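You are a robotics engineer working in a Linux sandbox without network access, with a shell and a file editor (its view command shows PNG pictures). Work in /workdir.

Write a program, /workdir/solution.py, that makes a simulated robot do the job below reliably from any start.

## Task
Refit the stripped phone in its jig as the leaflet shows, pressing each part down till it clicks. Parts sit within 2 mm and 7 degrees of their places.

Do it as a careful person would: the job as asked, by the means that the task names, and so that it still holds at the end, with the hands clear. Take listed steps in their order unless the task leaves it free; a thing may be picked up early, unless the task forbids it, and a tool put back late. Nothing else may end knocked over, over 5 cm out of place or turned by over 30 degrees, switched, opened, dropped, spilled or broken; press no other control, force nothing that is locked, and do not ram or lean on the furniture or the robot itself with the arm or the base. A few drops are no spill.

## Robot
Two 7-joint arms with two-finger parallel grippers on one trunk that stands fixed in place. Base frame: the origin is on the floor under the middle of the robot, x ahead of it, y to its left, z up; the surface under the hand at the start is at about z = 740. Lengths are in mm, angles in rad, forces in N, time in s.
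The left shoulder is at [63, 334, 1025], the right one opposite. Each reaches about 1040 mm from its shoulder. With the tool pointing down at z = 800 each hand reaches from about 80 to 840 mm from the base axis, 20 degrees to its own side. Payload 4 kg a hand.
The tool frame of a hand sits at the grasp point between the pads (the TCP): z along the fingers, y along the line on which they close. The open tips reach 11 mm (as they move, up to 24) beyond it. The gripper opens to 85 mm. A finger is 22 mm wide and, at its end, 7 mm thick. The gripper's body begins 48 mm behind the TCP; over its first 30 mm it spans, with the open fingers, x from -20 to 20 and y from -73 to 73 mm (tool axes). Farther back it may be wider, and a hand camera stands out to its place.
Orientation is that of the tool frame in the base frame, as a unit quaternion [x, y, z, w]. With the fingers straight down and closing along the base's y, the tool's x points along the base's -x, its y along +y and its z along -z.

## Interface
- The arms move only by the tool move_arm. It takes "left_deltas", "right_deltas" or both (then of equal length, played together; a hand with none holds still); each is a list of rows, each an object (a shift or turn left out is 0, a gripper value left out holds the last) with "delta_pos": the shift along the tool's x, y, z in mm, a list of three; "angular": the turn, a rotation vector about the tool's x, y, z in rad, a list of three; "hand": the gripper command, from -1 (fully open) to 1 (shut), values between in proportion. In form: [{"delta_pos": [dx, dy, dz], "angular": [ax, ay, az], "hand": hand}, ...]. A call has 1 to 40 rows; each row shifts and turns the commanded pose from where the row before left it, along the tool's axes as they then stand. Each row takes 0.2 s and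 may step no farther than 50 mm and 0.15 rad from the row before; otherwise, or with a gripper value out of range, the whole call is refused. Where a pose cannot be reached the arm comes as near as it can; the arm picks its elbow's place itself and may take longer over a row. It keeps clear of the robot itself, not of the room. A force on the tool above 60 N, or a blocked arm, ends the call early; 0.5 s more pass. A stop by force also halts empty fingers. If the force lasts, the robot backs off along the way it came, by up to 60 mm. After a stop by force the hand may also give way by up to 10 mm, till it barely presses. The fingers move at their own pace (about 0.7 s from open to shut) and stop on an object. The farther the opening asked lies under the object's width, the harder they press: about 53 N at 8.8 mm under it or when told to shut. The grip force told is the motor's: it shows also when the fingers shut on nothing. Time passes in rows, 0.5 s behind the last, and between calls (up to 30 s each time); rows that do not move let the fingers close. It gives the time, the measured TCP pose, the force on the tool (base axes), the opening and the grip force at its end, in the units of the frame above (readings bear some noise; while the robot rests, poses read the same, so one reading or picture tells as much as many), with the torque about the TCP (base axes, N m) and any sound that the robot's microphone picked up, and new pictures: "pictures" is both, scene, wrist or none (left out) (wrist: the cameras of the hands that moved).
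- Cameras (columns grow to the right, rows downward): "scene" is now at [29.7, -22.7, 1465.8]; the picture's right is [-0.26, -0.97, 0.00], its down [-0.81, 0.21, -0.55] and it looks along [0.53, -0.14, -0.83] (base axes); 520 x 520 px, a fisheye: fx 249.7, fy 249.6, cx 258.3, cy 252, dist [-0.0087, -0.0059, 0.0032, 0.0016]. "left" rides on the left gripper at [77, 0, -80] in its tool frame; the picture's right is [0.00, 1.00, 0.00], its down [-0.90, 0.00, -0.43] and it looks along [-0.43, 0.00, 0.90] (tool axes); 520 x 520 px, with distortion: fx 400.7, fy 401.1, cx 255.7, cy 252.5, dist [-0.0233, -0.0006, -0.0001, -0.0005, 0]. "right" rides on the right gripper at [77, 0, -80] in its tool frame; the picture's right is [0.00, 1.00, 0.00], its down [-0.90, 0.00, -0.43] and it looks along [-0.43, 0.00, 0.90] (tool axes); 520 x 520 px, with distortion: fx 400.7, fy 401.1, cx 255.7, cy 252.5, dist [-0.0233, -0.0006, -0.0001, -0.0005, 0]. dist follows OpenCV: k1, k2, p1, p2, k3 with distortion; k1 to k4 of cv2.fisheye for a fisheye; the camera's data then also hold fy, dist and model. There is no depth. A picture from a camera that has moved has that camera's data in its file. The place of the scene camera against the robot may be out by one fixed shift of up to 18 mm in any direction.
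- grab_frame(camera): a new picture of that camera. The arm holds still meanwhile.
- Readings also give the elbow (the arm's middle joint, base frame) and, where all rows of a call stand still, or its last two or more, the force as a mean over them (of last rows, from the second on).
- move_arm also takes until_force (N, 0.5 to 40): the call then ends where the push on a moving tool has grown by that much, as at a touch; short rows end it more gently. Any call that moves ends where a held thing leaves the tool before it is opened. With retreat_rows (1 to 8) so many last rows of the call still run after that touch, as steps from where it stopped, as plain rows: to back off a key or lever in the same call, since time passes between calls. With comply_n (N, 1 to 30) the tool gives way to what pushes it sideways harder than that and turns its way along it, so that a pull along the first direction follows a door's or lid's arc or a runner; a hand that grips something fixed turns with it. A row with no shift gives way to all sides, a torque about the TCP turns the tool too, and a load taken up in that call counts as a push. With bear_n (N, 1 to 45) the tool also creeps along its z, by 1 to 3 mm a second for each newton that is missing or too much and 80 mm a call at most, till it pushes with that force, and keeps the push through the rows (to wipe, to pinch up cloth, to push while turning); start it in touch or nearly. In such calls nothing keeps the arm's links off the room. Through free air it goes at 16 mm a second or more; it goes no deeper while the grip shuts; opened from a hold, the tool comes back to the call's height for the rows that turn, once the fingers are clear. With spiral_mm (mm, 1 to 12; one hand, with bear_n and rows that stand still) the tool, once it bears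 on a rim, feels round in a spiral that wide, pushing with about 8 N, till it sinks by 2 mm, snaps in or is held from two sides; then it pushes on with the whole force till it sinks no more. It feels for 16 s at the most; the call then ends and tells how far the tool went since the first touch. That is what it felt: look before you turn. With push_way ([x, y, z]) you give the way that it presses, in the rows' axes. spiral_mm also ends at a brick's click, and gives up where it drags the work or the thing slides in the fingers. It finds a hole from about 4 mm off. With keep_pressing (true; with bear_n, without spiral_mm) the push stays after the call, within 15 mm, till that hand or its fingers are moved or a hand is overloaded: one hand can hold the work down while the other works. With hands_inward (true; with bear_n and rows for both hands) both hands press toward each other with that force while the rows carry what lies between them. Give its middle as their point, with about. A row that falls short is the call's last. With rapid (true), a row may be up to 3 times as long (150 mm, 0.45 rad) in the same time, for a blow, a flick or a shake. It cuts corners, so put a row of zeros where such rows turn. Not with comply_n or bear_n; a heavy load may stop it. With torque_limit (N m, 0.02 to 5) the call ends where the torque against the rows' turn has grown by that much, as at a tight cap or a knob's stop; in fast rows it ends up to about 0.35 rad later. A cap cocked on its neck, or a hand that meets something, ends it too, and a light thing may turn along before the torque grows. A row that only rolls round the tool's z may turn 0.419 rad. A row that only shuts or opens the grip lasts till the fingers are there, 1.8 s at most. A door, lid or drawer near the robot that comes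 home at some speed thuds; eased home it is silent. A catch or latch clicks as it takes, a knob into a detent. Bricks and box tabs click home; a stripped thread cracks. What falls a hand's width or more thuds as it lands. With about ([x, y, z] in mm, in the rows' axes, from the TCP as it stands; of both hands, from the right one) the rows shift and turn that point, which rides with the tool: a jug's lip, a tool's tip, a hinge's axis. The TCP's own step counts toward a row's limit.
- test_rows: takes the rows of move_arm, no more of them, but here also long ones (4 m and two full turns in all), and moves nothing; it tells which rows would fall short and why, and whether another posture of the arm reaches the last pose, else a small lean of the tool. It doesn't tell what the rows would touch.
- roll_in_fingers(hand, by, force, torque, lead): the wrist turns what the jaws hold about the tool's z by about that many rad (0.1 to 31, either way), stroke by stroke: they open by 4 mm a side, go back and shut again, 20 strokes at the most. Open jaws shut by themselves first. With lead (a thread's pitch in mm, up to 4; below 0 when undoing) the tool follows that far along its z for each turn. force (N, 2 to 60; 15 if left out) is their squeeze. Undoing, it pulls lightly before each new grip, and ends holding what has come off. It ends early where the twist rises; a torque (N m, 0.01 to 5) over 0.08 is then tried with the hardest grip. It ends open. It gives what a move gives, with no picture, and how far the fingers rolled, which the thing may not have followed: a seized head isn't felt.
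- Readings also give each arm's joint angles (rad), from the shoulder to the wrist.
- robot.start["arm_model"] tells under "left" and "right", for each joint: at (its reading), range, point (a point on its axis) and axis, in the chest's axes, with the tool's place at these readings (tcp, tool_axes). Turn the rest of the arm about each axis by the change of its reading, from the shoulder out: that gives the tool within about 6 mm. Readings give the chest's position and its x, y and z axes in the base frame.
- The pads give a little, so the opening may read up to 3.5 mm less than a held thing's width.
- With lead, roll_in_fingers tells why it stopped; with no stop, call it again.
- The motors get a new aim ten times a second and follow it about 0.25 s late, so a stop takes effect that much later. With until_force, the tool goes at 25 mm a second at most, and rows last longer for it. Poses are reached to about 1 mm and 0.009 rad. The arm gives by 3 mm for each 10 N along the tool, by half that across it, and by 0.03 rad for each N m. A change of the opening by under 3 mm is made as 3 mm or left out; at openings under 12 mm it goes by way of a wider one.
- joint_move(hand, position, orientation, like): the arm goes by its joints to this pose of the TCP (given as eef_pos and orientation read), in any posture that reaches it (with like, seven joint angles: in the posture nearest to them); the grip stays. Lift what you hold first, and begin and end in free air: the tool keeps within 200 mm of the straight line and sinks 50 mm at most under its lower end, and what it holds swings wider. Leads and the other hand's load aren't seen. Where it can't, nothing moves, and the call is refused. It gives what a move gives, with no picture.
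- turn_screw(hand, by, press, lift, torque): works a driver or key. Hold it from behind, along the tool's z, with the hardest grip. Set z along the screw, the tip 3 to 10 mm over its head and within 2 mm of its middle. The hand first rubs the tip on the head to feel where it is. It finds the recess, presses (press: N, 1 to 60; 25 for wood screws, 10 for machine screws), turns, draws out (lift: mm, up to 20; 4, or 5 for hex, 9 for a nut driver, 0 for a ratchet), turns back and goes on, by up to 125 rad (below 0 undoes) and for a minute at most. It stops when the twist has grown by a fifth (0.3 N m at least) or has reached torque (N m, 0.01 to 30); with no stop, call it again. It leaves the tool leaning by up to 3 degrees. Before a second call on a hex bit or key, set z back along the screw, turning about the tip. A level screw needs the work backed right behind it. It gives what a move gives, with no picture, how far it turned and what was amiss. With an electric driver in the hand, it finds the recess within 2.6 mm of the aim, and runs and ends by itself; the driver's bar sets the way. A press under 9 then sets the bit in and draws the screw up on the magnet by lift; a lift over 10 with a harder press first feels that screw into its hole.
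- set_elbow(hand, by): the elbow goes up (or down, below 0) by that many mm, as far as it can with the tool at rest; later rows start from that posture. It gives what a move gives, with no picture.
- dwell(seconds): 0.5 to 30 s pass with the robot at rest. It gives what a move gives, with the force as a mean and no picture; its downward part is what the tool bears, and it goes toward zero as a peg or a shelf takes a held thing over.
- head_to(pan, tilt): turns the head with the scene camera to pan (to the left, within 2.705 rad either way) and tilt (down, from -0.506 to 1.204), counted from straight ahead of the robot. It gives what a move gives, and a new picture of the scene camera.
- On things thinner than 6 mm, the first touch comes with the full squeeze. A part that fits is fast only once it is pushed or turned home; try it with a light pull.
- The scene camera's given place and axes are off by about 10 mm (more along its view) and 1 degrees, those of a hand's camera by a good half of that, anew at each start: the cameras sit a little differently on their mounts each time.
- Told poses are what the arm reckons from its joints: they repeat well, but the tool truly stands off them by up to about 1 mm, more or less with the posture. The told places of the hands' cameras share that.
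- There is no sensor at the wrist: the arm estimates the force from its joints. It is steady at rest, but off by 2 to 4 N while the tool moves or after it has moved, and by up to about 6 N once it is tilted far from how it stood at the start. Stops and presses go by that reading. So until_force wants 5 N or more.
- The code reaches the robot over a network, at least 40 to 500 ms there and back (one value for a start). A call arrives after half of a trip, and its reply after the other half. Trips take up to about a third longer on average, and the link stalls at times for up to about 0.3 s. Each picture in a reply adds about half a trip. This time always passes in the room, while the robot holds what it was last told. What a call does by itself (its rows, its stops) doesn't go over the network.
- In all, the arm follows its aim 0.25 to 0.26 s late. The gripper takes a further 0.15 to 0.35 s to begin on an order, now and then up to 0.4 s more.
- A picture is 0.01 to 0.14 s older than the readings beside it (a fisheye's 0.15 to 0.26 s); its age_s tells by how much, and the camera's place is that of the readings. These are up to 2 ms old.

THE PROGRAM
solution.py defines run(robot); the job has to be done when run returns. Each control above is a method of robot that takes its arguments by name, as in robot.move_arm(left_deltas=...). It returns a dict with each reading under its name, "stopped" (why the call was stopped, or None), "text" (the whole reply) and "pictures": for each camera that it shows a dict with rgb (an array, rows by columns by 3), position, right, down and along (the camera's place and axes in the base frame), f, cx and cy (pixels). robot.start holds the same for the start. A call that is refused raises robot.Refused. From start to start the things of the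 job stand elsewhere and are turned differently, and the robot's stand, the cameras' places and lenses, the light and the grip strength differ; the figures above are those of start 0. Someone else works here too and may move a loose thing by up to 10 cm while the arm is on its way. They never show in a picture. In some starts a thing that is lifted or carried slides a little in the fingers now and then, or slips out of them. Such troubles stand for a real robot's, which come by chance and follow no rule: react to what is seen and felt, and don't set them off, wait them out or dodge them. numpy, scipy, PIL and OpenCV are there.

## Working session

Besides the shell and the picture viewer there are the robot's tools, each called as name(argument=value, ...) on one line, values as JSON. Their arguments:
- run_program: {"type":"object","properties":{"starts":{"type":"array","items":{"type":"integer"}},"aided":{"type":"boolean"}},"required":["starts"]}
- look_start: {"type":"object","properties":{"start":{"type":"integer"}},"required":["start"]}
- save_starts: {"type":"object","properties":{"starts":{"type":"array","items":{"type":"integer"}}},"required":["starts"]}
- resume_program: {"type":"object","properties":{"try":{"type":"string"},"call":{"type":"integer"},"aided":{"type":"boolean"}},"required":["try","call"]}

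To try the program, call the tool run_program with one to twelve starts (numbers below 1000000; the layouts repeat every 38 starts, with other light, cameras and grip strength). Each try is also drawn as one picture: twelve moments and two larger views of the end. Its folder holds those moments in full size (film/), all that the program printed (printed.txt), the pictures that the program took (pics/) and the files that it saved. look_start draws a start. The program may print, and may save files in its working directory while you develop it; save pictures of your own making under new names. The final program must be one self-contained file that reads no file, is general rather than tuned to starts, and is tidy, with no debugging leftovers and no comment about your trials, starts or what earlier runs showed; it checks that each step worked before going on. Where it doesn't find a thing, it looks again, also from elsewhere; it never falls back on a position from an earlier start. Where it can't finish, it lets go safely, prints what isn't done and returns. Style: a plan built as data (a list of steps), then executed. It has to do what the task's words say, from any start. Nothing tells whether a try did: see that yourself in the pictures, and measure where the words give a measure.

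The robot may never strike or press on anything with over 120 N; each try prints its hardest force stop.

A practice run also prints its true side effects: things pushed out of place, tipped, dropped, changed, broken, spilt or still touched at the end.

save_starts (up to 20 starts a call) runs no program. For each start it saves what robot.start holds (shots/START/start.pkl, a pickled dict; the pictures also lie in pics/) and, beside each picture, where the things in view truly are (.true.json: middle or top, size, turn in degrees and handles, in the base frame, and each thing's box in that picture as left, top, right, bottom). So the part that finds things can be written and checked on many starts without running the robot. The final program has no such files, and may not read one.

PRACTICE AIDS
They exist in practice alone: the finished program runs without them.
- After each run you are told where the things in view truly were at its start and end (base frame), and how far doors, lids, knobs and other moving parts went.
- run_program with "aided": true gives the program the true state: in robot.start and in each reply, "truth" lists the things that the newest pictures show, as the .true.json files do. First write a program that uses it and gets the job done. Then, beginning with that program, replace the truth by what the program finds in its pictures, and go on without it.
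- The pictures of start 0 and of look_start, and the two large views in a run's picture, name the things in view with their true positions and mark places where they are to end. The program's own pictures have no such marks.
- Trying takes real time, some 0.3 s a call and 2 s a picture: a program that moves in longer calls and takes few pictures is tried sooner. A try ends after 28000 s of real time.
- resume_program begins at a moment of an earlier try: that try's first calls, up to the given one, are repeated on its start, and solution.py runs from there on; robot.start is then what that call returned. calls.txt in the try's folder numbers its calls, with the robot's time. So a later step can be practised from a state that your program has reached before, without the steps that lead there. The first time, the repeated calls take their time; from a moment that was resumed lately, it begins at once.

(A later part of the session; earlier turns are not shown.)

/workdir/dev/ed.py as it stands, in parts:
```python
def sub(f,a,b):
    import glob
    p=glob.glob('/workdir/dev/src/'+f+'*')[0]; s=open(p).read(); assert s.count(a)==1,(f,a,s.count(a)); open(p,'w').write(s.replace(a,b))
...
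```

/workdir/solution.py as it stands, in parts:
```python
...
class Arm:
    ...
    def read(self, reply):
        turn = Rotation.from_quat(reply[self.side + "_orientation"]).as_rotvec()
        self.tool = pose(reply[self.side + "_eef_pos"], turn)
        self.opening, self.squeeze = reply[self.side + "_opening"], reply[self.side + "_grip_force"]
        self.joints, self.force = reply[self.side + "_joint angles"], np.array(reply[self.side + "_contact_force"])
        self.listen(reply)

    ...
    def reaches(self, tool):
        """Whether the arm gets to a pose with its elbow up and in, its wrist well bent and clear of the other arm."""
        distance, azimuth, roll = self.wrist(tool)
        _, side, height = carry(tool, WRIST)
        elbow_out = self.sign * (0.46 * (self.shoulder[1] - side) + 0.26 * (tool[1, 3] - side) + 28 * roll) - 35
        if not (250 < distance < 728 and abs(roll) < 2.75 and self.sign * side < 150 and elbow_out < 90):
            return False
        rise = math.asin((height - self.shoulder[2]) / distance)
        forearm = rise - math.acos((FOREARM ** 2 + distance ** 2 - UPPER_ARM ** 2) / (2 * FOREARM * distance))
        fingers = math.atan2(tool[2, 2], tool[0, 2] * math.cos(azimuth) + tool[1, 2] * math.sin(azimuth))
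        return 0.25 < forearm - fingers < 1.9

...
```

```bash
cd /workdir; cat dev/src/50_work.py; cat dev/k_path.py
```

```text
# ---------------------------------------------------------------- the work

class Unfinished(Exception):
    """A step that cannot be done."""


class Fitter:
    def __init__(self, robot):
        self.sounds = []
        self.arms = [Arm(robot, side, self.sounds) for side in ("right", "left")]
        self.bench, self.active, self.surveys = None, None, 0
        self.load, self.heard, self.lost = np.zeros((0, 3)), 0, 0
        self.made, self.tried = [], []     # all moves made; those that were no help, or may not have been

    # ------------------------------------------------------------ getting about

    def skin(self, arm):
        return np.r_[hand_skin(round(min(arm.opening, 85)), 0), self.load]

    def park(self):
        """Take the working arm back to its resting pose and posture."""
        arm, self.active = self.active, None
        if arm:
            try:
                self.travel(arm, arm.rest)
            except Trouble:
                arm.play(arm.rows([pose((-60, 0, 90)) @ arm.aim], 20))
            arm.swing(arm.rest)

    def use(self, arm):
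        if self.active is not arm or arm.strayed:
            self.park()
        self.active = arm

    def over(self, arm, tool):
        """The tool raised or lowered to the height at which it travels."""
        points = carry(tool, self.skin(arm))
        lift = self.bench.phone[2, 3] + CLEAR - points[:, 2].min()
        return raised(tool, np.clip(self.bench.relief().lift(points) + 4, lift, lift + 20))

    def rise(self, arm):
        clear = self.over(arm, arm.aim)
        if clear[2, 3] > arm.aim[2, 3] + 2:
            arm.move(clear, step=12)

    def travel(self, arm, goal):
        """Go to a pose in the clear, by a way nearer to the robot where the straight one is not free."""
        step = 25 if len(self.load) else 45
        if self.bench is None:
            arm.move(goal, step=step)
            return
        self.rise(arm)
        relief, skin = self.bench.relief(), self.skin(arm)
        for back, up in ((0, 0), (0, 20), (60, 20), (120, 30), (200, 40), (280, 60)):
            limit = max(arm.aim[0, 3], goal[0, 3]) - back
            stops = [pose((min(0, limit - end[0, 3]), 0, up)) @ end for end in (arm.aim, goal) if up] + [goal]
            ways = [tool for start, end in zip([arm.aim] + stops, stops) for tool in arm.path(start, end, 12)]
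            if all(relief.lift(carry(tool, skin)) < -1 for tool in ways):
                for stop in stops:
                    arm.move(stop, step=step)
                return
        raise Trouble("there is no free way")

    # ------------------------------------------------------------ looking

    def scan(self, arm, near=None):
        """Pictures of the arm's half of the table, or of its part near a place; from other places each time."""
        shift, views = (0, 1, -1)[self.surveys % 3], []
        for row, (x, forward) in enumerate(((500, -0.3), (600, 0), (680, 0.35))):
            for side in (400, 200, 0)[::(-1) ** row]:
                x_seen, y = x + 250 * forward, -arm.sign * min(side + 60 * shift, 420)
                if near is None or (abs(near[:2, 3] - (x_seen, y)) < (220, 170)).all():
                    views.append(viewing((x - 35 * abs(shift), y, 990), forward))
        pictures = []
        if views:
            self.park()
            arm.grip(85)
            for view in views:
                arm.swing(view)
                pictures.append(arm.look())
            arm.swing(arm.rest)
        return pictures

    def calibrate(self, hands, phone):
        """Look at the phone closely with each hand and bring both cameras to agree on it; gives whether that worked."""
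        close = {arm: [] for arm in self.arms[::-1]}
        for arm, offset in product(close, ((0, 45, 200), (0, -45, 200), (-10, 0, 145))):
            self.use(arm)
            self.travel(arm, viewing(phone[:3, 3] + offset))
            close[arm].append(arm.look())
        for leeway in (2, 0.01):
            places, shares = zip(*(calibrate(hands[arm], pictures, phone, leeway) for arm, pictures in close.items()))
            phone = flat(*sum(places)[:3, 3] / 2, yaw_of(sum(places)))
        self.bench = Bench(phone) if min(shares) > 0.45 else None
        return self.bench is not None

    def begin(self):
        """Look over the table, calibrate both hand cameras and chart what lies there."""
        for arm in self.arms:
            arm.swing(arm.rest)
        for _ in range(3):
            scans = {arm: self.scan(arm) for arm in self.arms}
            self.surveys += 1
            hands = {}
            for arm, pictures in scans.items():
                balance(arm.camera, pictures)
                hands[arm] = find_fingers(arm.camera, pictures)
            pictures = sum(scans.values(), [])
            score, rough = Chart(pictures, flat(630, 0, 760), (500, 700), 3.0).spot(PHONE)[0]
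            if score > 0.9 and self.calibrate(hands, rough):
                self.bench.chart_stands(pictures)
                self.bench.chart_parts(pictures, SEARCH_ORDER, [(JIG, self.bench.phone)])
                return
        raise Unfinished("the phone is not to be seen")

    def search(self, shape, attempt):
        """Look for a part anew: first around where it was missed, then over the whole table."""
        bench = self.bench
        near = bench.missed[shape][0] if attempt == 0 and bench.missed[shape] else None
        pictures = [picture for arm in self.arms for picture in self.scan(arm, near)]
        self.surveys += 1
        if near is not None:
            bench.chart_parts(pictures, [shape], [] if bench.over_phone(near) else [(JIG, bench.phone)])
        else:
            bench.chart_stands(pictures)
            shapes = [step.shape for step in PLAN if step not in bench.fitted]
            bench.chart_parts(pictures, shapes, [(JIG, bench.phone)] if attempt % 2 else [])

    def inspect(self, move):
        """Measure a part and its neighbours in two pictures from where a move begins; gives whether it is there."""
        arm = move.arm
        self.use(arm)
        self.rise(arm)
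        if abs(arm.opening - move.opening) > 3:
            arm.grip(move.opening)
        skin, relief = self.skin(arm), self.bench.relief()
        over = self.over(arm, move.tool)
        ahead = flat(0, 0, 0, yaw_of(over))[:3, :3]
        others = [pose(ahead @ shift) @ over for shift in ((-50, 0, 0), (-30, 35, 10), (-30, -35, 10), (0, 45, 15),
                                                           (0, -45, 15), (35, 0, 20), (0, 0, 40))]
        others = [other for other in others if arm.reaches(other) and relief.lift(carry(other, skin)) < -3]
        pictures = []
        for view in others[:1] + [over]:
            self.travel(arm, view)
            pictures.append(arm.look())
        return self.bench.observe(move.step.shape, pictures)

    # ------------------------------------------------------------ deciding

    def choose(self, step):
        """The best next move for a part: press it, take it, or first shift it or what is in its way."""
        bench, arms, place = self.bench, self.arms, self.bench.loose[step.shape]
        made, relief = [move.kind for move in self.made if move.step is step], bench.relief(without=[step.shape])
        moves = list(taking_moves(bench, arms, step, place, relief))
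        set_in = bench.misfit(step, place) < step.play + 0.1 * made.count("seat") - 0.1 and tilt_of(place) < 0.25
        if set_in and not (made[-1:] == ["press"] and cheapest(moves)):
            return cheapest(pressing_moves(bench, arms, step, step.presses[0]))
        if cost_of(moves, self.tried) > 4 and not bench.over_phone(place):
            moves += list(sliding_moves(bench, arms, step, cost_of(moves, self.tried)))
            moves += clearing_moves(bench, arms, step, self.tried)
        if cost_of(moves, self.tried) > 6:
            moves += taking_moves(bench, arms, step, place, relief, bold=True)
        limit = min(cost_of(moves) + 2, 24)
        if cost_of(moves, self.tried) > limit:
            moves += nudging_moves(bench, arms, step, limit)
        return cheapest(moves, self.tried) or cheapest(looking_moves(bench, arms, step), self.tried)

    def advance(self, step):
        """Look at a part from where the next move begins, anew if that changes the choice, and make the move."""
        move = self.choose(step)
        for _ in range(2):
            if move is None:
                self.bench.miss(step.shape)
                return
            try:
                seen = self.inspect(move)
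            except Trouble as trouble:
                print(f"{move.step.name}: {trouble}")
                self.tried += [move] * 2
                return
            if not seen:
                self.tried.append(move._replace(kind="look"))
                self.bench.miss(move.step.shape)
                return
            looked, move = move, self.choose(step)
            if move and alike(looked, move):
                break
        if move:
            self.make(move)

    def make(self, move):
        """Carry out a move; where it goes wrong, the hand lets go and the part is looked at anew."""
        actions = {"seat": self.transfer, "aside": self.transfer,
                   "drag": self.slide, "push": self.slide, "press": self.press}
        try:
            if move.kind not in actions:
                self.bench.miss(move.step.shape)
                raise Trouble("there is no way to take it")
            self.use(move.arm)
            actions[move.kind](move)
            if move.kind != "seat":
                self.tried.append(move)
        except Trouble as trouble:
            print(f"{move.step.name}: {trouble}")
            self.tried.append(move)
            self.let_go()
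        self.made.append(move)

    def fit(self, step):
        """Bring one part to its seat and press it home."""
        searches = 0
        for _ in range(MOST_MOVES):
            if step.shape in self.bench.loose:
                self.advance(step)
                searches *= bool(self.bench.missed[step.shape])
            elif searches < MOST_SEARCHES:
                self.search(step.shape, searches)
                searches += 1
            self.mend(step)
            if step in self.bench.fitted:
                return
        raise Unfinished(f"the {step.name} could not be " + ("fitted" if step.shape in self.bench.loose else "found"))

    def mend(self, latest):
        """While a fitted part has been heard to come loose, press them again, the nearest to the latest first."""
        def lacking():
            return len(self.bench.fitted) - self.sounds.count("snap") + self.sounds.count("pop")

        for step in self.bench.fitted_near(latest):
            if lacking() > self.lost:
                self.heard = len(self.sounds)
                try:
                    self.bear_down(step, step.presses[0], self.arms)
                except Trouble as trouble:
                    print(f"{step.name}: {trouble}")
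                    self.let_go()
                self.heard = len(self.sounds)
        self.lost = max(0, lacking())

    # ------------------------------------------------------------ handling

    @property
    def clicked(self):
        """Whether the part in work has been heard to snap in, and not to come loose again."""
        return self.sounds[self.heard:][-1:] == ["snap"]

    def check_hold(self, arm, grip):
        if arm.squeeze < 5 or abs(arm.opening - grip.width) > 3.6:
            raise Trouble("the part is not in the fingers")

    def approach(self, move, opening, within):
        """Bring the fingers, at that opening, to just over where a move begins."""
        arm = move.arm
        if abs(arm.opening - opening) > 1.5:
            arm.grip(opening)
        self.travel(arm, self.over(arm, move.tool))
        arm.settle(raised(move.tool, 8), (within, within, 2))

    def pick(self, move):
        """Feel for the ground beside a part and take it; gives its pose in the tool."""
        arm, tool = move.arm, move.tool
        self.approach(move, move.opening, 0.1 * (move.opening - move.grip.width))
        gap, higher = -self.bench.relief(without=[move.step.shape]).lift(carry(tool, hand_skin(move.opening, 0))), 0
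        if gap < 3 and arm.feel(6, raised(tool, -10)):
            higher = max(-1.5, arm.tool[2, 3] - tool[2, 3] + gap + 0.3)
            if higher > 2.2:
                raise Trouble("something is in the way of the fingers")
        arm.settle(raised(tool, higher), (1.2, 1.2, 0.45))
        held = pose((inverse(arm.tool) @ raised(tool, higher))[:3, 3] * (1, 0, 1)) @ move.held
        self.load = carry(held, move.step.shape.solids.skin(4))
        arm.grip(move.grip.width - 4)
        self.check_hold(arm, move.grip)
        return held

    def transfer(self, move):
        """Pick a part up and put it where the move says."""
        arm, shape = move.arm, move.step.shape
        held = self.pick(move)
        self.heard = len(self.sounds)
        del self.bench.loose[shape]
        try:
            self.rise(arm)
            self.check_hold(arm, move.grip)
            held = self.set_in(move, held) if move.kind == "seat" else self.lay_aside(move, held)
            self.check_hold(arm, move.grip)
        finally:
            self.bench.release(shape, arm.tool @ held)
        arm.grip(move.grip.width + 4)
        self.load = self.load[:0]
        self.rise(arm)

    def set_in(self, move, held):
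        """Measure the held part against the phone and lower it into its pocket; gives its pose in the tool."""
        arm, step, bench = move.arm, move.step, self.bench
        self.travel(arm, self.over(arm, bench.seat(step) @ inverse(held)))
        self.check_hold(arm, move.grip)
        score, held = bench.observe_held(step.shape, held, arm.look())
        if score < 0.1 and not any(old.step is step and old.kind == "seat" for old in self.made):
            print(f"{step.name}: it does not sit in the fingers as it should")
            return self.lay_aside(move, held)
        for attempt in range(4):
            goal = raised(bench.seat(step), PROUD) @ inverse(held)
            drop = max(0, bench.relief().lift(carry(goal, hand_skin(move.grip.width, 0))))
            arm.settle(raised(goal, 6))
            if step.by_touch:
                arm.feel(6, raised(goal, -8))
            else:
                arm.move(raised(goal, drop + 0.2), step=2)
            self.check_hold(arm, move.grip)
            held = bench.observe_held(step.shape, held, arm.look()).place
            down = arm.tool[2, 3] < goal[2, 3] + drop + 1.7
            play = step.play - 0.22 + 0.1 * attempt + 0.2 * drop
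            if self.clicked or down and bench.misfit(step, arm.tool @ held) < play:
                break
        return held

    def lay_aside(self, move, held):
        """Lay the held part on bare mat, where both arms reach it; gives its pose in the tool."""
        arm, shape, relief = move.arm, move.step.shape, self.bench.relief()
        spots = relief.free_spots(shape.size.max() / 2 + 24)
        spots = spots[np.argsort(norm(spots - STAGE) + 0.3 * norm(spots - arm.tool[:2, 3]))]
        for spot in spots[:200]:
            options = []
            for yaw in np.arange(8) * PI / 4:
                tool = pitched(yaw, move.pitch)
                tool = pose((*(spot - carry(tool @ held, (0, 0, shape.height / 2))[:2]), 0)) @ tool
                tool = raised(tool, self.bench.table - carry(tool, self.skin(arm))[:, 2].min())
                if relief.lift(carry(tool, hand_skin(move.grip.width, 9))) < 1.5:
                    options.append((effort(arm, tool) + 0.2 * abs(wrap(yaw - bearing(arm.aim)[0])), yaw, tool))
            if options and min(options)[0] < math.inf:
                tool = min(options)[2]
                self.travel(arm, self.over(arm, tool))
                arm.move(raised(tool, 7), step=12)
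                arm.feel(6, raised(tool, -5))
                return held
        raise Trouble("there is no room to lay the part down")

    def slide(self, move):
        """Shift a part with shut fingers, which bear lightly on it or skim over the ground behind it."""
        arm, shape, start = move.arm, move.step.shape, move.tool
        self.approach(move, 0, 1)
        gap = -self.bench.relief(without=[shape]).lift(carry(start, hand_skin(0, 0))) if move.kind == "push" else -3
        if gap < 4:
            if not arm.feel(6, raised(start, -14)) or arm.tool[2, 3] > start[2, 3] + 3:
                raise Trouble("the fingers do not touch down where they should")
            start = raised(start, arm.tool[2, 3] - start[2, 3] + gap * (abs(gap) > 1.6))
        arm.feel(25 if move.kind == "drag" else 15, start, pose(move.shift) @ start, step=3)
        way = (arm.tool - start)[:3, 3] * (1, 1, 0)
        slack = 4 if move.kind == "push" else 0
        self.bench.loose[shape] = pose(way * (1 - slack / max(norm(way), 4))) @ self.bench.loose[shape]
        if move.kind == "push":
            arm.move(pose(3 * UP - 3 * move.shift / norm(move.shift)) @ arm.aim)
        self.rise(arm)

    def bear_down(self, step, press, arms):
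        """Press on a part at its seat, harder by degrees, till it clicks or the hardest press is reached."""
        move = cheapest(pressing_moves(self.bench, arms, step, press))
        if move is None:
            return
        arm = move.arm
        self.use(arm)
        self.approach(move, press.opening, 1)
        if not arm.feel(8, raised(move.tool, -10), step=3):
            raise Trouble("it is not in its pocket")
        touch = arm.aim
        for force in PRESS_FORCES:
            arm.bear(force)
            if self.clicked or arm.tool[2, 3] < touch[2, 3] - 4:
                break
        arm.move(touch, step=6)
        self.rise(arm)

    def press(self, move):
        """Press a part that lies in its pocket, at one spot after another, till it clicks.

        A pop after its click may come from a part under it, so these are then pressed as well."""
        step = move.step
        spots = [(step, press) for press in step.presses]
        beneath = [(other, other.presses[0]) for other in self.bench.fitted_near(step)[:3]]
        for number, (part, press) in enumerate(spots + spots[:1] + beneath):
            if number >= len(spots) and "snap" not in self.sounds[self.heard:]:
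                break
            self.bear_down(part, press, [move.arm] if part is step else self.arms)
            if self.clicked:
                del self.bench.loose[step.shape]
                self.bench.fitted.append(step)
                self.heard = len(self.sounds)
                return
        raise Trouble("it does not click")

    def let_go(self):
        """Set down whatever the working hand holds, and rise clear."""
        arm = self.active
        if len(self.load):
            if arm.squeeze > 5:
                arm.feel(6, raised(arm.aim, -60), step=3)
            arm.grip(min(85, arm.opening + 8))
        self.load = self.load[:0]
        if self.bench:
            self.rise(arm)

    def withdraw(self):
        """Leave the hands empty and at rest."""
        try:
            if self.active:
                self.let_go()
                self.park()
        except Trouble as trouble:
            print(f"The hand could not be taken back to its rest: {trouble}.")


def run(robot):
    fitter, left_to_do = Fitter(robot), list(PLAN)
    try:
        fitter.begin()
        for step in PLAN:
            fitter.fit(step)
            left_to_do.remove(step)
            print(f"{step.name}: clicked home")
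        if fitter.lost:
            print("A part was heard to come loose and did not click again: the fit needs checking.")
    except (Unfinished, Trouble, robot.Refused) as reason:
        print(f"Stopped: {reason}. Not fitted: {', '.join(step.name for step in left_to_do)}.")
    finally:
        fitter.withdraw()
src=open('/workdir/dev/kin.py').read().split("if __name__")[0]; exec(src)
_r=Sim.reply; PICS=pickle.load(open('/workdir/shots/0/start.pkl','rb'))['pictures']
def reply(s,t=''):
    r=_r(s,t); r['pictures']=PICS
    for k in AM: r[k+'_contact_force']=[0,0,0]
    return r
Sim.reply=reply
from multiprocessing import Pool
def work(seed):
    g=np.random.default_rng(seed); R=Sim(); f=Fitter(R); f.bench=Bench(flat(626,0,760,-PI/2)); arm=f.arms[0]; arm.swing(arm.rest); out=[]
    for i in range(int(sys.argv[1])):
        while True:
            p=g.choice(PITCHES[:7]+(0,0,0,0,0,0,.1,.2,-.1,-.2,-.35,-.5)); t=pose((g.uniform(400,800),g.uniform(-400,130),775))@pitched(g.uniform(-PI,PI),p)
            if effort(arm,t)+3*abs(p)<3.5: break
        R.worst['right']=[0,0,9,0]; tr=''
        try:
            f.use(arm); w0=R.worst['right'][0]; R.worst['right']=[0,0,9,0]; a=arm.aim; q0=R.q['right'].copy(); goal=f.over(arm,t); ok=all(arm.reaches(w) for w in arm.path(a,goal,12)); f.travel(arm,goal)
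        except Trouble as e: tr=str(e)
        out.append((ok,*R.worst['right'],w0,bool(tr),q0[2]+.2*arm.wrist(a)[2],norm(turn_of(inverse(a)@goal)),norm(bearing(a)[1]),abs(p)))
    return out
if __name__=='__main__':
    A=np.array(sum(Pool(2).map(work,range(4)),[]),float)
    for ok in (1,0):
        B=A[A[:,0]==ok]
        if len(B): print('path reaches',ok,len(B),'elbow y pct',np.percentile(B[:,1],[50,90,99,100]),'>480:',(B[:,1]>480).sum(),'min j6',np.percentile(B[:,3],[0,1,10]),'trouble',B[:,6].sum())
    print('park',np.percentile(A[:,5],[50,90,99,100]),(A[:,5]>0).mean())
    print(A[np.argsort(-A[:,1])[:12]])
```

```bash
cd /workdir; python3 - <<'E'
exec(open('dev/ed.py').read())
sub('30','''        elbow_out = self.sign * (0.46 * (self.shoulder[1] - side) + 0.26 * (tool[1, 3] - side) + 28 * roll) - 35
        if not (250 < distance < 728 and abs(roll) < 2.75 and self.sign * side < 150 and elbow_out < 90):
''','''        elbow_out = 0.46 * (self.shoulder[1] - side) + 0.26 * (tool[1, 3] - side) + 28 * roll - 35
        at_wall = self.side == "right" and elbow_out > 90
        if at_wall or not (250 < distance < 728 and abs(roll) < 2.75 and self.sign * side < 150):
''')
sub('30','''Whether the arm gets to a pose with its elbow up and in, its wrist well bent and clear of the other arm.''','''Whether the arm gets to a pose with its wrist well bent, clear of the other arm and of the wall.''')
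E
dev/build.sh; awk 'length>120' solution.py | wc -l; time python3 dev/t_plan.py 14 0 7; cat dev/src/20_picture.py | head -90
```

```text
1873 solution.py
0
14 16s plug gua:  drag l 7.0 lean 0.65 [-48.  13.]
0 15s charging: ribbon aside r 7.7 lean 0.00 p9
7 13s charging:  drag r 9.0 lean 0.50 [-100.    0.]
# ---------------------------------------------------------------- pictures

def sample(image, pixels):
    """The image's values at these pixels; 0 outside it."""
    spots = np.ascontiguousarray(pixels, np.float32).reshape(-1, 2)
    count = len(spots)
    spots = np.concatenate([spots, np.zeros((-count % 512, 2), np.float32)]).reshape(-1, 512, 2)
    values = cv2.remap(image, spots, None, cv2.INTER_LINEAR)
    return values.reshape(-1, *image.shape[2:])[:count].reshape(*pixels.shape[:-1], *image.shape[2:])


class Camera:
    """What is learnt about a hand camera: how it truly sits, how its told place is off, its colour cast."""

    def __init__(self):
        self.offset, self.gain = np.eye(4), np.ones(3, np.float32)
        self.weights, self.sums = np.diag([0.03, 0.03, 0.4, 0.005, 0.005, 0.005]), np.zeros(6)

    def corrected(self, told, tool):
        """A told place less the shifts, one in the base's axes and one in the tool's, that part it from the mount."""
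        axes = np.c_[np.eye(3), tool[:3, :3]]
        self.weights += axes.T @ axes
        self.sums += axes.T @ (told - carry(tool, CAMERA_MOUNT[:3, 3]))
        return told - axes @ np.linalg.solve(self.weights, self.sums)

    @property
    def fingers(self):
        """The tool's pose in the camera's frame."""
        return inverse(CAMERA_MOUNT @ self.offset)


class Picture:
    def __init__(self, data, camera, opening):
        self.data, self.camera, self.opening = data, camera, opening
        left, _, right = np.linalg.svd(np.c_[data["right"], data["down"], data["along"]])
        self.told = pose(data["position"])
        self.told[:3, :3] = left @ right

    @property
    @lru_cache(maxsize=6)
    def image(self):
        return cv2.GaussianBlur(self.data["rgb"].astype(np.float32), (0, 0), 0.6) * self.camera.gain

    @property
    def frame(self):
        return self.told @ self.camera.offset

    def pixels(self, points):
        """Where points given in the camera's frame show."""
        depth = np.maximum(points[..., 2], 1.0)
        x, y = np.clip(points[..., 0] / depth, -2, 2), np.clip(points[..., 1] / depth, -2, 2)
        k1, k2, p1, p2, k3 = self.data["dist"]
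        r = x * x + y * y
        bend = 1 + r * (k1 + r * (k2 + r * k3))
        return np.stack([self.data["f"] * (x * bend + 2 * p1 * x * y + p2 * (r + 2 * x * x)) + self.data["cx"],
                         self.data["fy"] * (y * bend + p1 * (r + 2 * y * y) + 2 * p2 * x * y) + self.data["cy"]], -1)

    def grain_at(self, seen):
        """How large a pixel is at a pose given in the camera's frame."""
        return norm(seen[:3, 3]) / self.data["f"]

    def within(self, pixels, border):
        return ((pixels > border) & (pixels < np.array(self.image.shape[1::-1]) - 1 - border)).all(-1)

    def hidden(self, points, things=()):
        """Which points, given in the camera's frame, lie behind the gripper or one of the things (shape, pose)."""
        screens = [(gripper(round(self.opening, 1)), inverse(self.camera.fingers), 0.7)]
        screens += [(shape.solids, inverse(place) @ self.frame, 0.0) for shape, place in things]
        hidden = np.zeros(len(points), bool)
        for boxes, frame, margin in screens:
            local, bounds = carry(frame, points), Boxes([boxes.corners.min((0, 1)), boxes.corners.max((0, 1))])
            near = np.flatnonzero(bounds.hide(local, frame[:3, 3], margin))
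            for first in range(0, len(near), 3000):
                batch = near[first:first + 3000]
                hidden[batch] |= boxes.hide(local[batch], frame[:3, 3], margin)
        return hidden


SHADES = (0.0, 0.2, 0.4, 0.6)     # how much darker things may look, on a log scale


def tones(rgb):
    """Brightness on a log scale, and a vector whose direction is the hue and whose length is the saturation."""
    red, green, blue = np.moveaxis(np.asarray(rgb, np.float32), -1, 0)
    light = (red + green + blue) / 3 + 10
    return np.stack([np.log(light), (red - green) / 2 ** 0.5 / light, (red + green - 2 * blue) / 6 ** 0.5 / light], -1)


def agreement(values, colour, shade=0.0):
    """How well tones, taken in a shade that deep, agree with a colour: from 0 to 1."""
real	0m28.832s
user	0m43.635s
sys	0m0.587s
```

```bash
cd /workdir; cp -r dev/src dev/src_v8; cp solution.py dev/solution_v8.py
```

```text
(no output)
```

run_program(starts=[307,308], aided=true)

```text
start 307: the program ran to its end; ended at 1068 s after 508 calls; force stops 0; side effects: none; picture: runs/044_start307/film.png
truly, at the start (base frame, mm): main board middle [437.0, 254.0, 742.0], turned -52.0 degrees; plug guard middle [873.0, 341.0, 743.0], turned -114.0 degrees; buzzer motor middle [462.0, -60.0, 742.0], turned -17.0 degrees; speaker box middle [601.0, -317.0, 755.0], turned -74.0 degrees; flat battery pack middle [645.0, -205.0, 754.0], turned -74.0 degrees; ribbon link middle [718.0, -216.0, 754.0], turned -74.0 degrees; beige module board middle [636.0, -239.0, 746.0], turned -74.0 degrees; stripped phone middle [676.0, -5.0, 762.0], turned -90.0 degrees
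truly, at the end (base frame, mm): large camera middle [698.0, 55.0, 764.0], turned -90.0 degrees; small camera middle [698.0, 38.0, 763.0], turned 180.0 degrees; earpiece middle [663.0, 66.0, 763.0], turned 89.0 degrees; camera clamp middle [698.0, 47.0, 765.0], turned -90.0 degrees; main board middle [661.0, 40.0, 762.0], turned -90.0 degrees; plug guard middle [657.0, 29.0, 764.0], turned -90.0 degrees; buzzer motor middle [679.0, -65.0, 763.0], turned -89.0 degrees; charging board middle [657.0, -65.0, 762.0], turned -90.0 degrees; speaker box middle [697.0, -65.0, 763.0], turned -90.0 degrees; flat battery pack middle [676.0, -14.0, 763.0], turned -90.0 degrees; ribbon link middle [657.0, -15.0, 764.0], turned -90.0 degrees; beige module board middle [636.0, -239.0, 746.0], turned -74.0 degrees; grey module board middle [672.0, 278.0, 746.0], turned -86.0 degrees
small camera: clicked home
large camera: clicked home
buzzer: clicked home
earpiece: clicked home
main board: clicked home
camera clamp: clicked home
speaker: clicked home
charging board: clicked home
battery: clicked home
ribbon: clicked home
plug guard: clicked home

start 308: the program ran to its end; ended at 1136 s after 627 calls; force stops 0; side effects: none; picture: runs/044_start308/film.png
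truly, at the start (base frame, mm): large camera middle [704.0, 279.0, 755.0], turned -84.0 degrees; small camera middle [763.0, 78.0, 743.0], turned -178.0 degrees; earpiece middle [594.0, 51.0, 742.0], turned 130.0 degrees; camera clamp middle [633.0, 377.0, 755.0], turned -84.0 degrees; main board middle [535.0, -38.0, 742.0], turned -142.0 degrees; plug guard middle [889.0, 329.0, 743.0], turned -155.0 degrees; buzzer motor middle [724.0, 188.0, 742.0], turned -56.0 degrees; charging board middle [599.0, -131.0, 747.0], turned 129.0 degrees; speaker box middle [570.0, -307.0, 755.0], turned -73.0 degrees; flat battery pack middle [613.0, -195.0, 754.0], turned -73.0 degrees; ribbon link middle [685.0, -205.0, 754.0], turned -73.0 degrees; beige module board middle [604.0, -229.0, 746.0], turned -73.0 degrees; grey module board middle [643.0, 333.0, 746.0], turned -84.0 degrees; stripped phone middle [676.0, 45.0, 762.0], turned -90.0 degrees
truly, at the end (base frame, mm): large camera middle [698.0, 106.0, 764.0], turned -90.0 degrees; small camera middle [698.0, 89.0, 763.0], turned 90.0 degrees; earpiece middle [663.0, 116.0, 763.0], turned 90.0 degrees; camera clamp middle [698.0, 98.0, 765.0], turned -90.0 degrees; main board middle [661.0, 91.0, 762.0], turned -90.0 degrees; plug guard middle [657.0, 80.0, 764.0], turned 90.0 degrees; buzzer motor middle [679.0, -14.0, 763.0], turned -90.0 degrees; charging board middle [657.0, -14.0, 762.0], turned -90.0 degrees; flat battery pack middle [676.0, 37.0, 763.0], turned -91.0 degrees; ribbon link middle [657.0, 36.0, 764.0], turned -90.0 degrees; beige module board middle [604.0, -229.0, 746.0], turned -73.0 degrees; grey module board middle [643.0, 333.0, 746.0], turned -84.0 degrees; stripped phone middle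 [676.0, 46.0, 762.0], turned -90.0 degrees
small camera: clicked home
large camera: clicked home
buzzer: clicked home
earpiece: clicked home
main board: clicked home
camera clamp: clicked home
speaker: clicked home
charging board: the right arm: stopped in row 18 (right hand): the held thing left the tool; the commanded pose is now the measured one
charging board: clicked home
battery: clicked home
ribbon: clicked home
plug guard: clicked home
```

```bash
cd /workdir; cat dev/v_end.py; python3 dev/v_end.py 044
```

```text
# v_end.py RUN: last close picture of each start, rectified onto the phone
exec(open('/workdir/dev/lib.py').read())
import json,re,os
ims=[]
for d in sorted(glob.glob(f'/workdir/runs/{sys.argv[1]}_start*')):
    fs=sorted(glob.glob(d+'/pics/*.png'),key=lambda f:int(os.path.basename(f).split('_')[0]))
    im=cv2.imread(fs[-2])[...,::-1]; im=cv2.resize(im[90:480,:],(426,320),interpolation=cv2.INTER_AREA).copy()
    cv2.putText(im,d[-3:],(2,14),0,.5,(255,255,0)); ims.append(im)
mont(ims,3,'/tmp/a.png')
```

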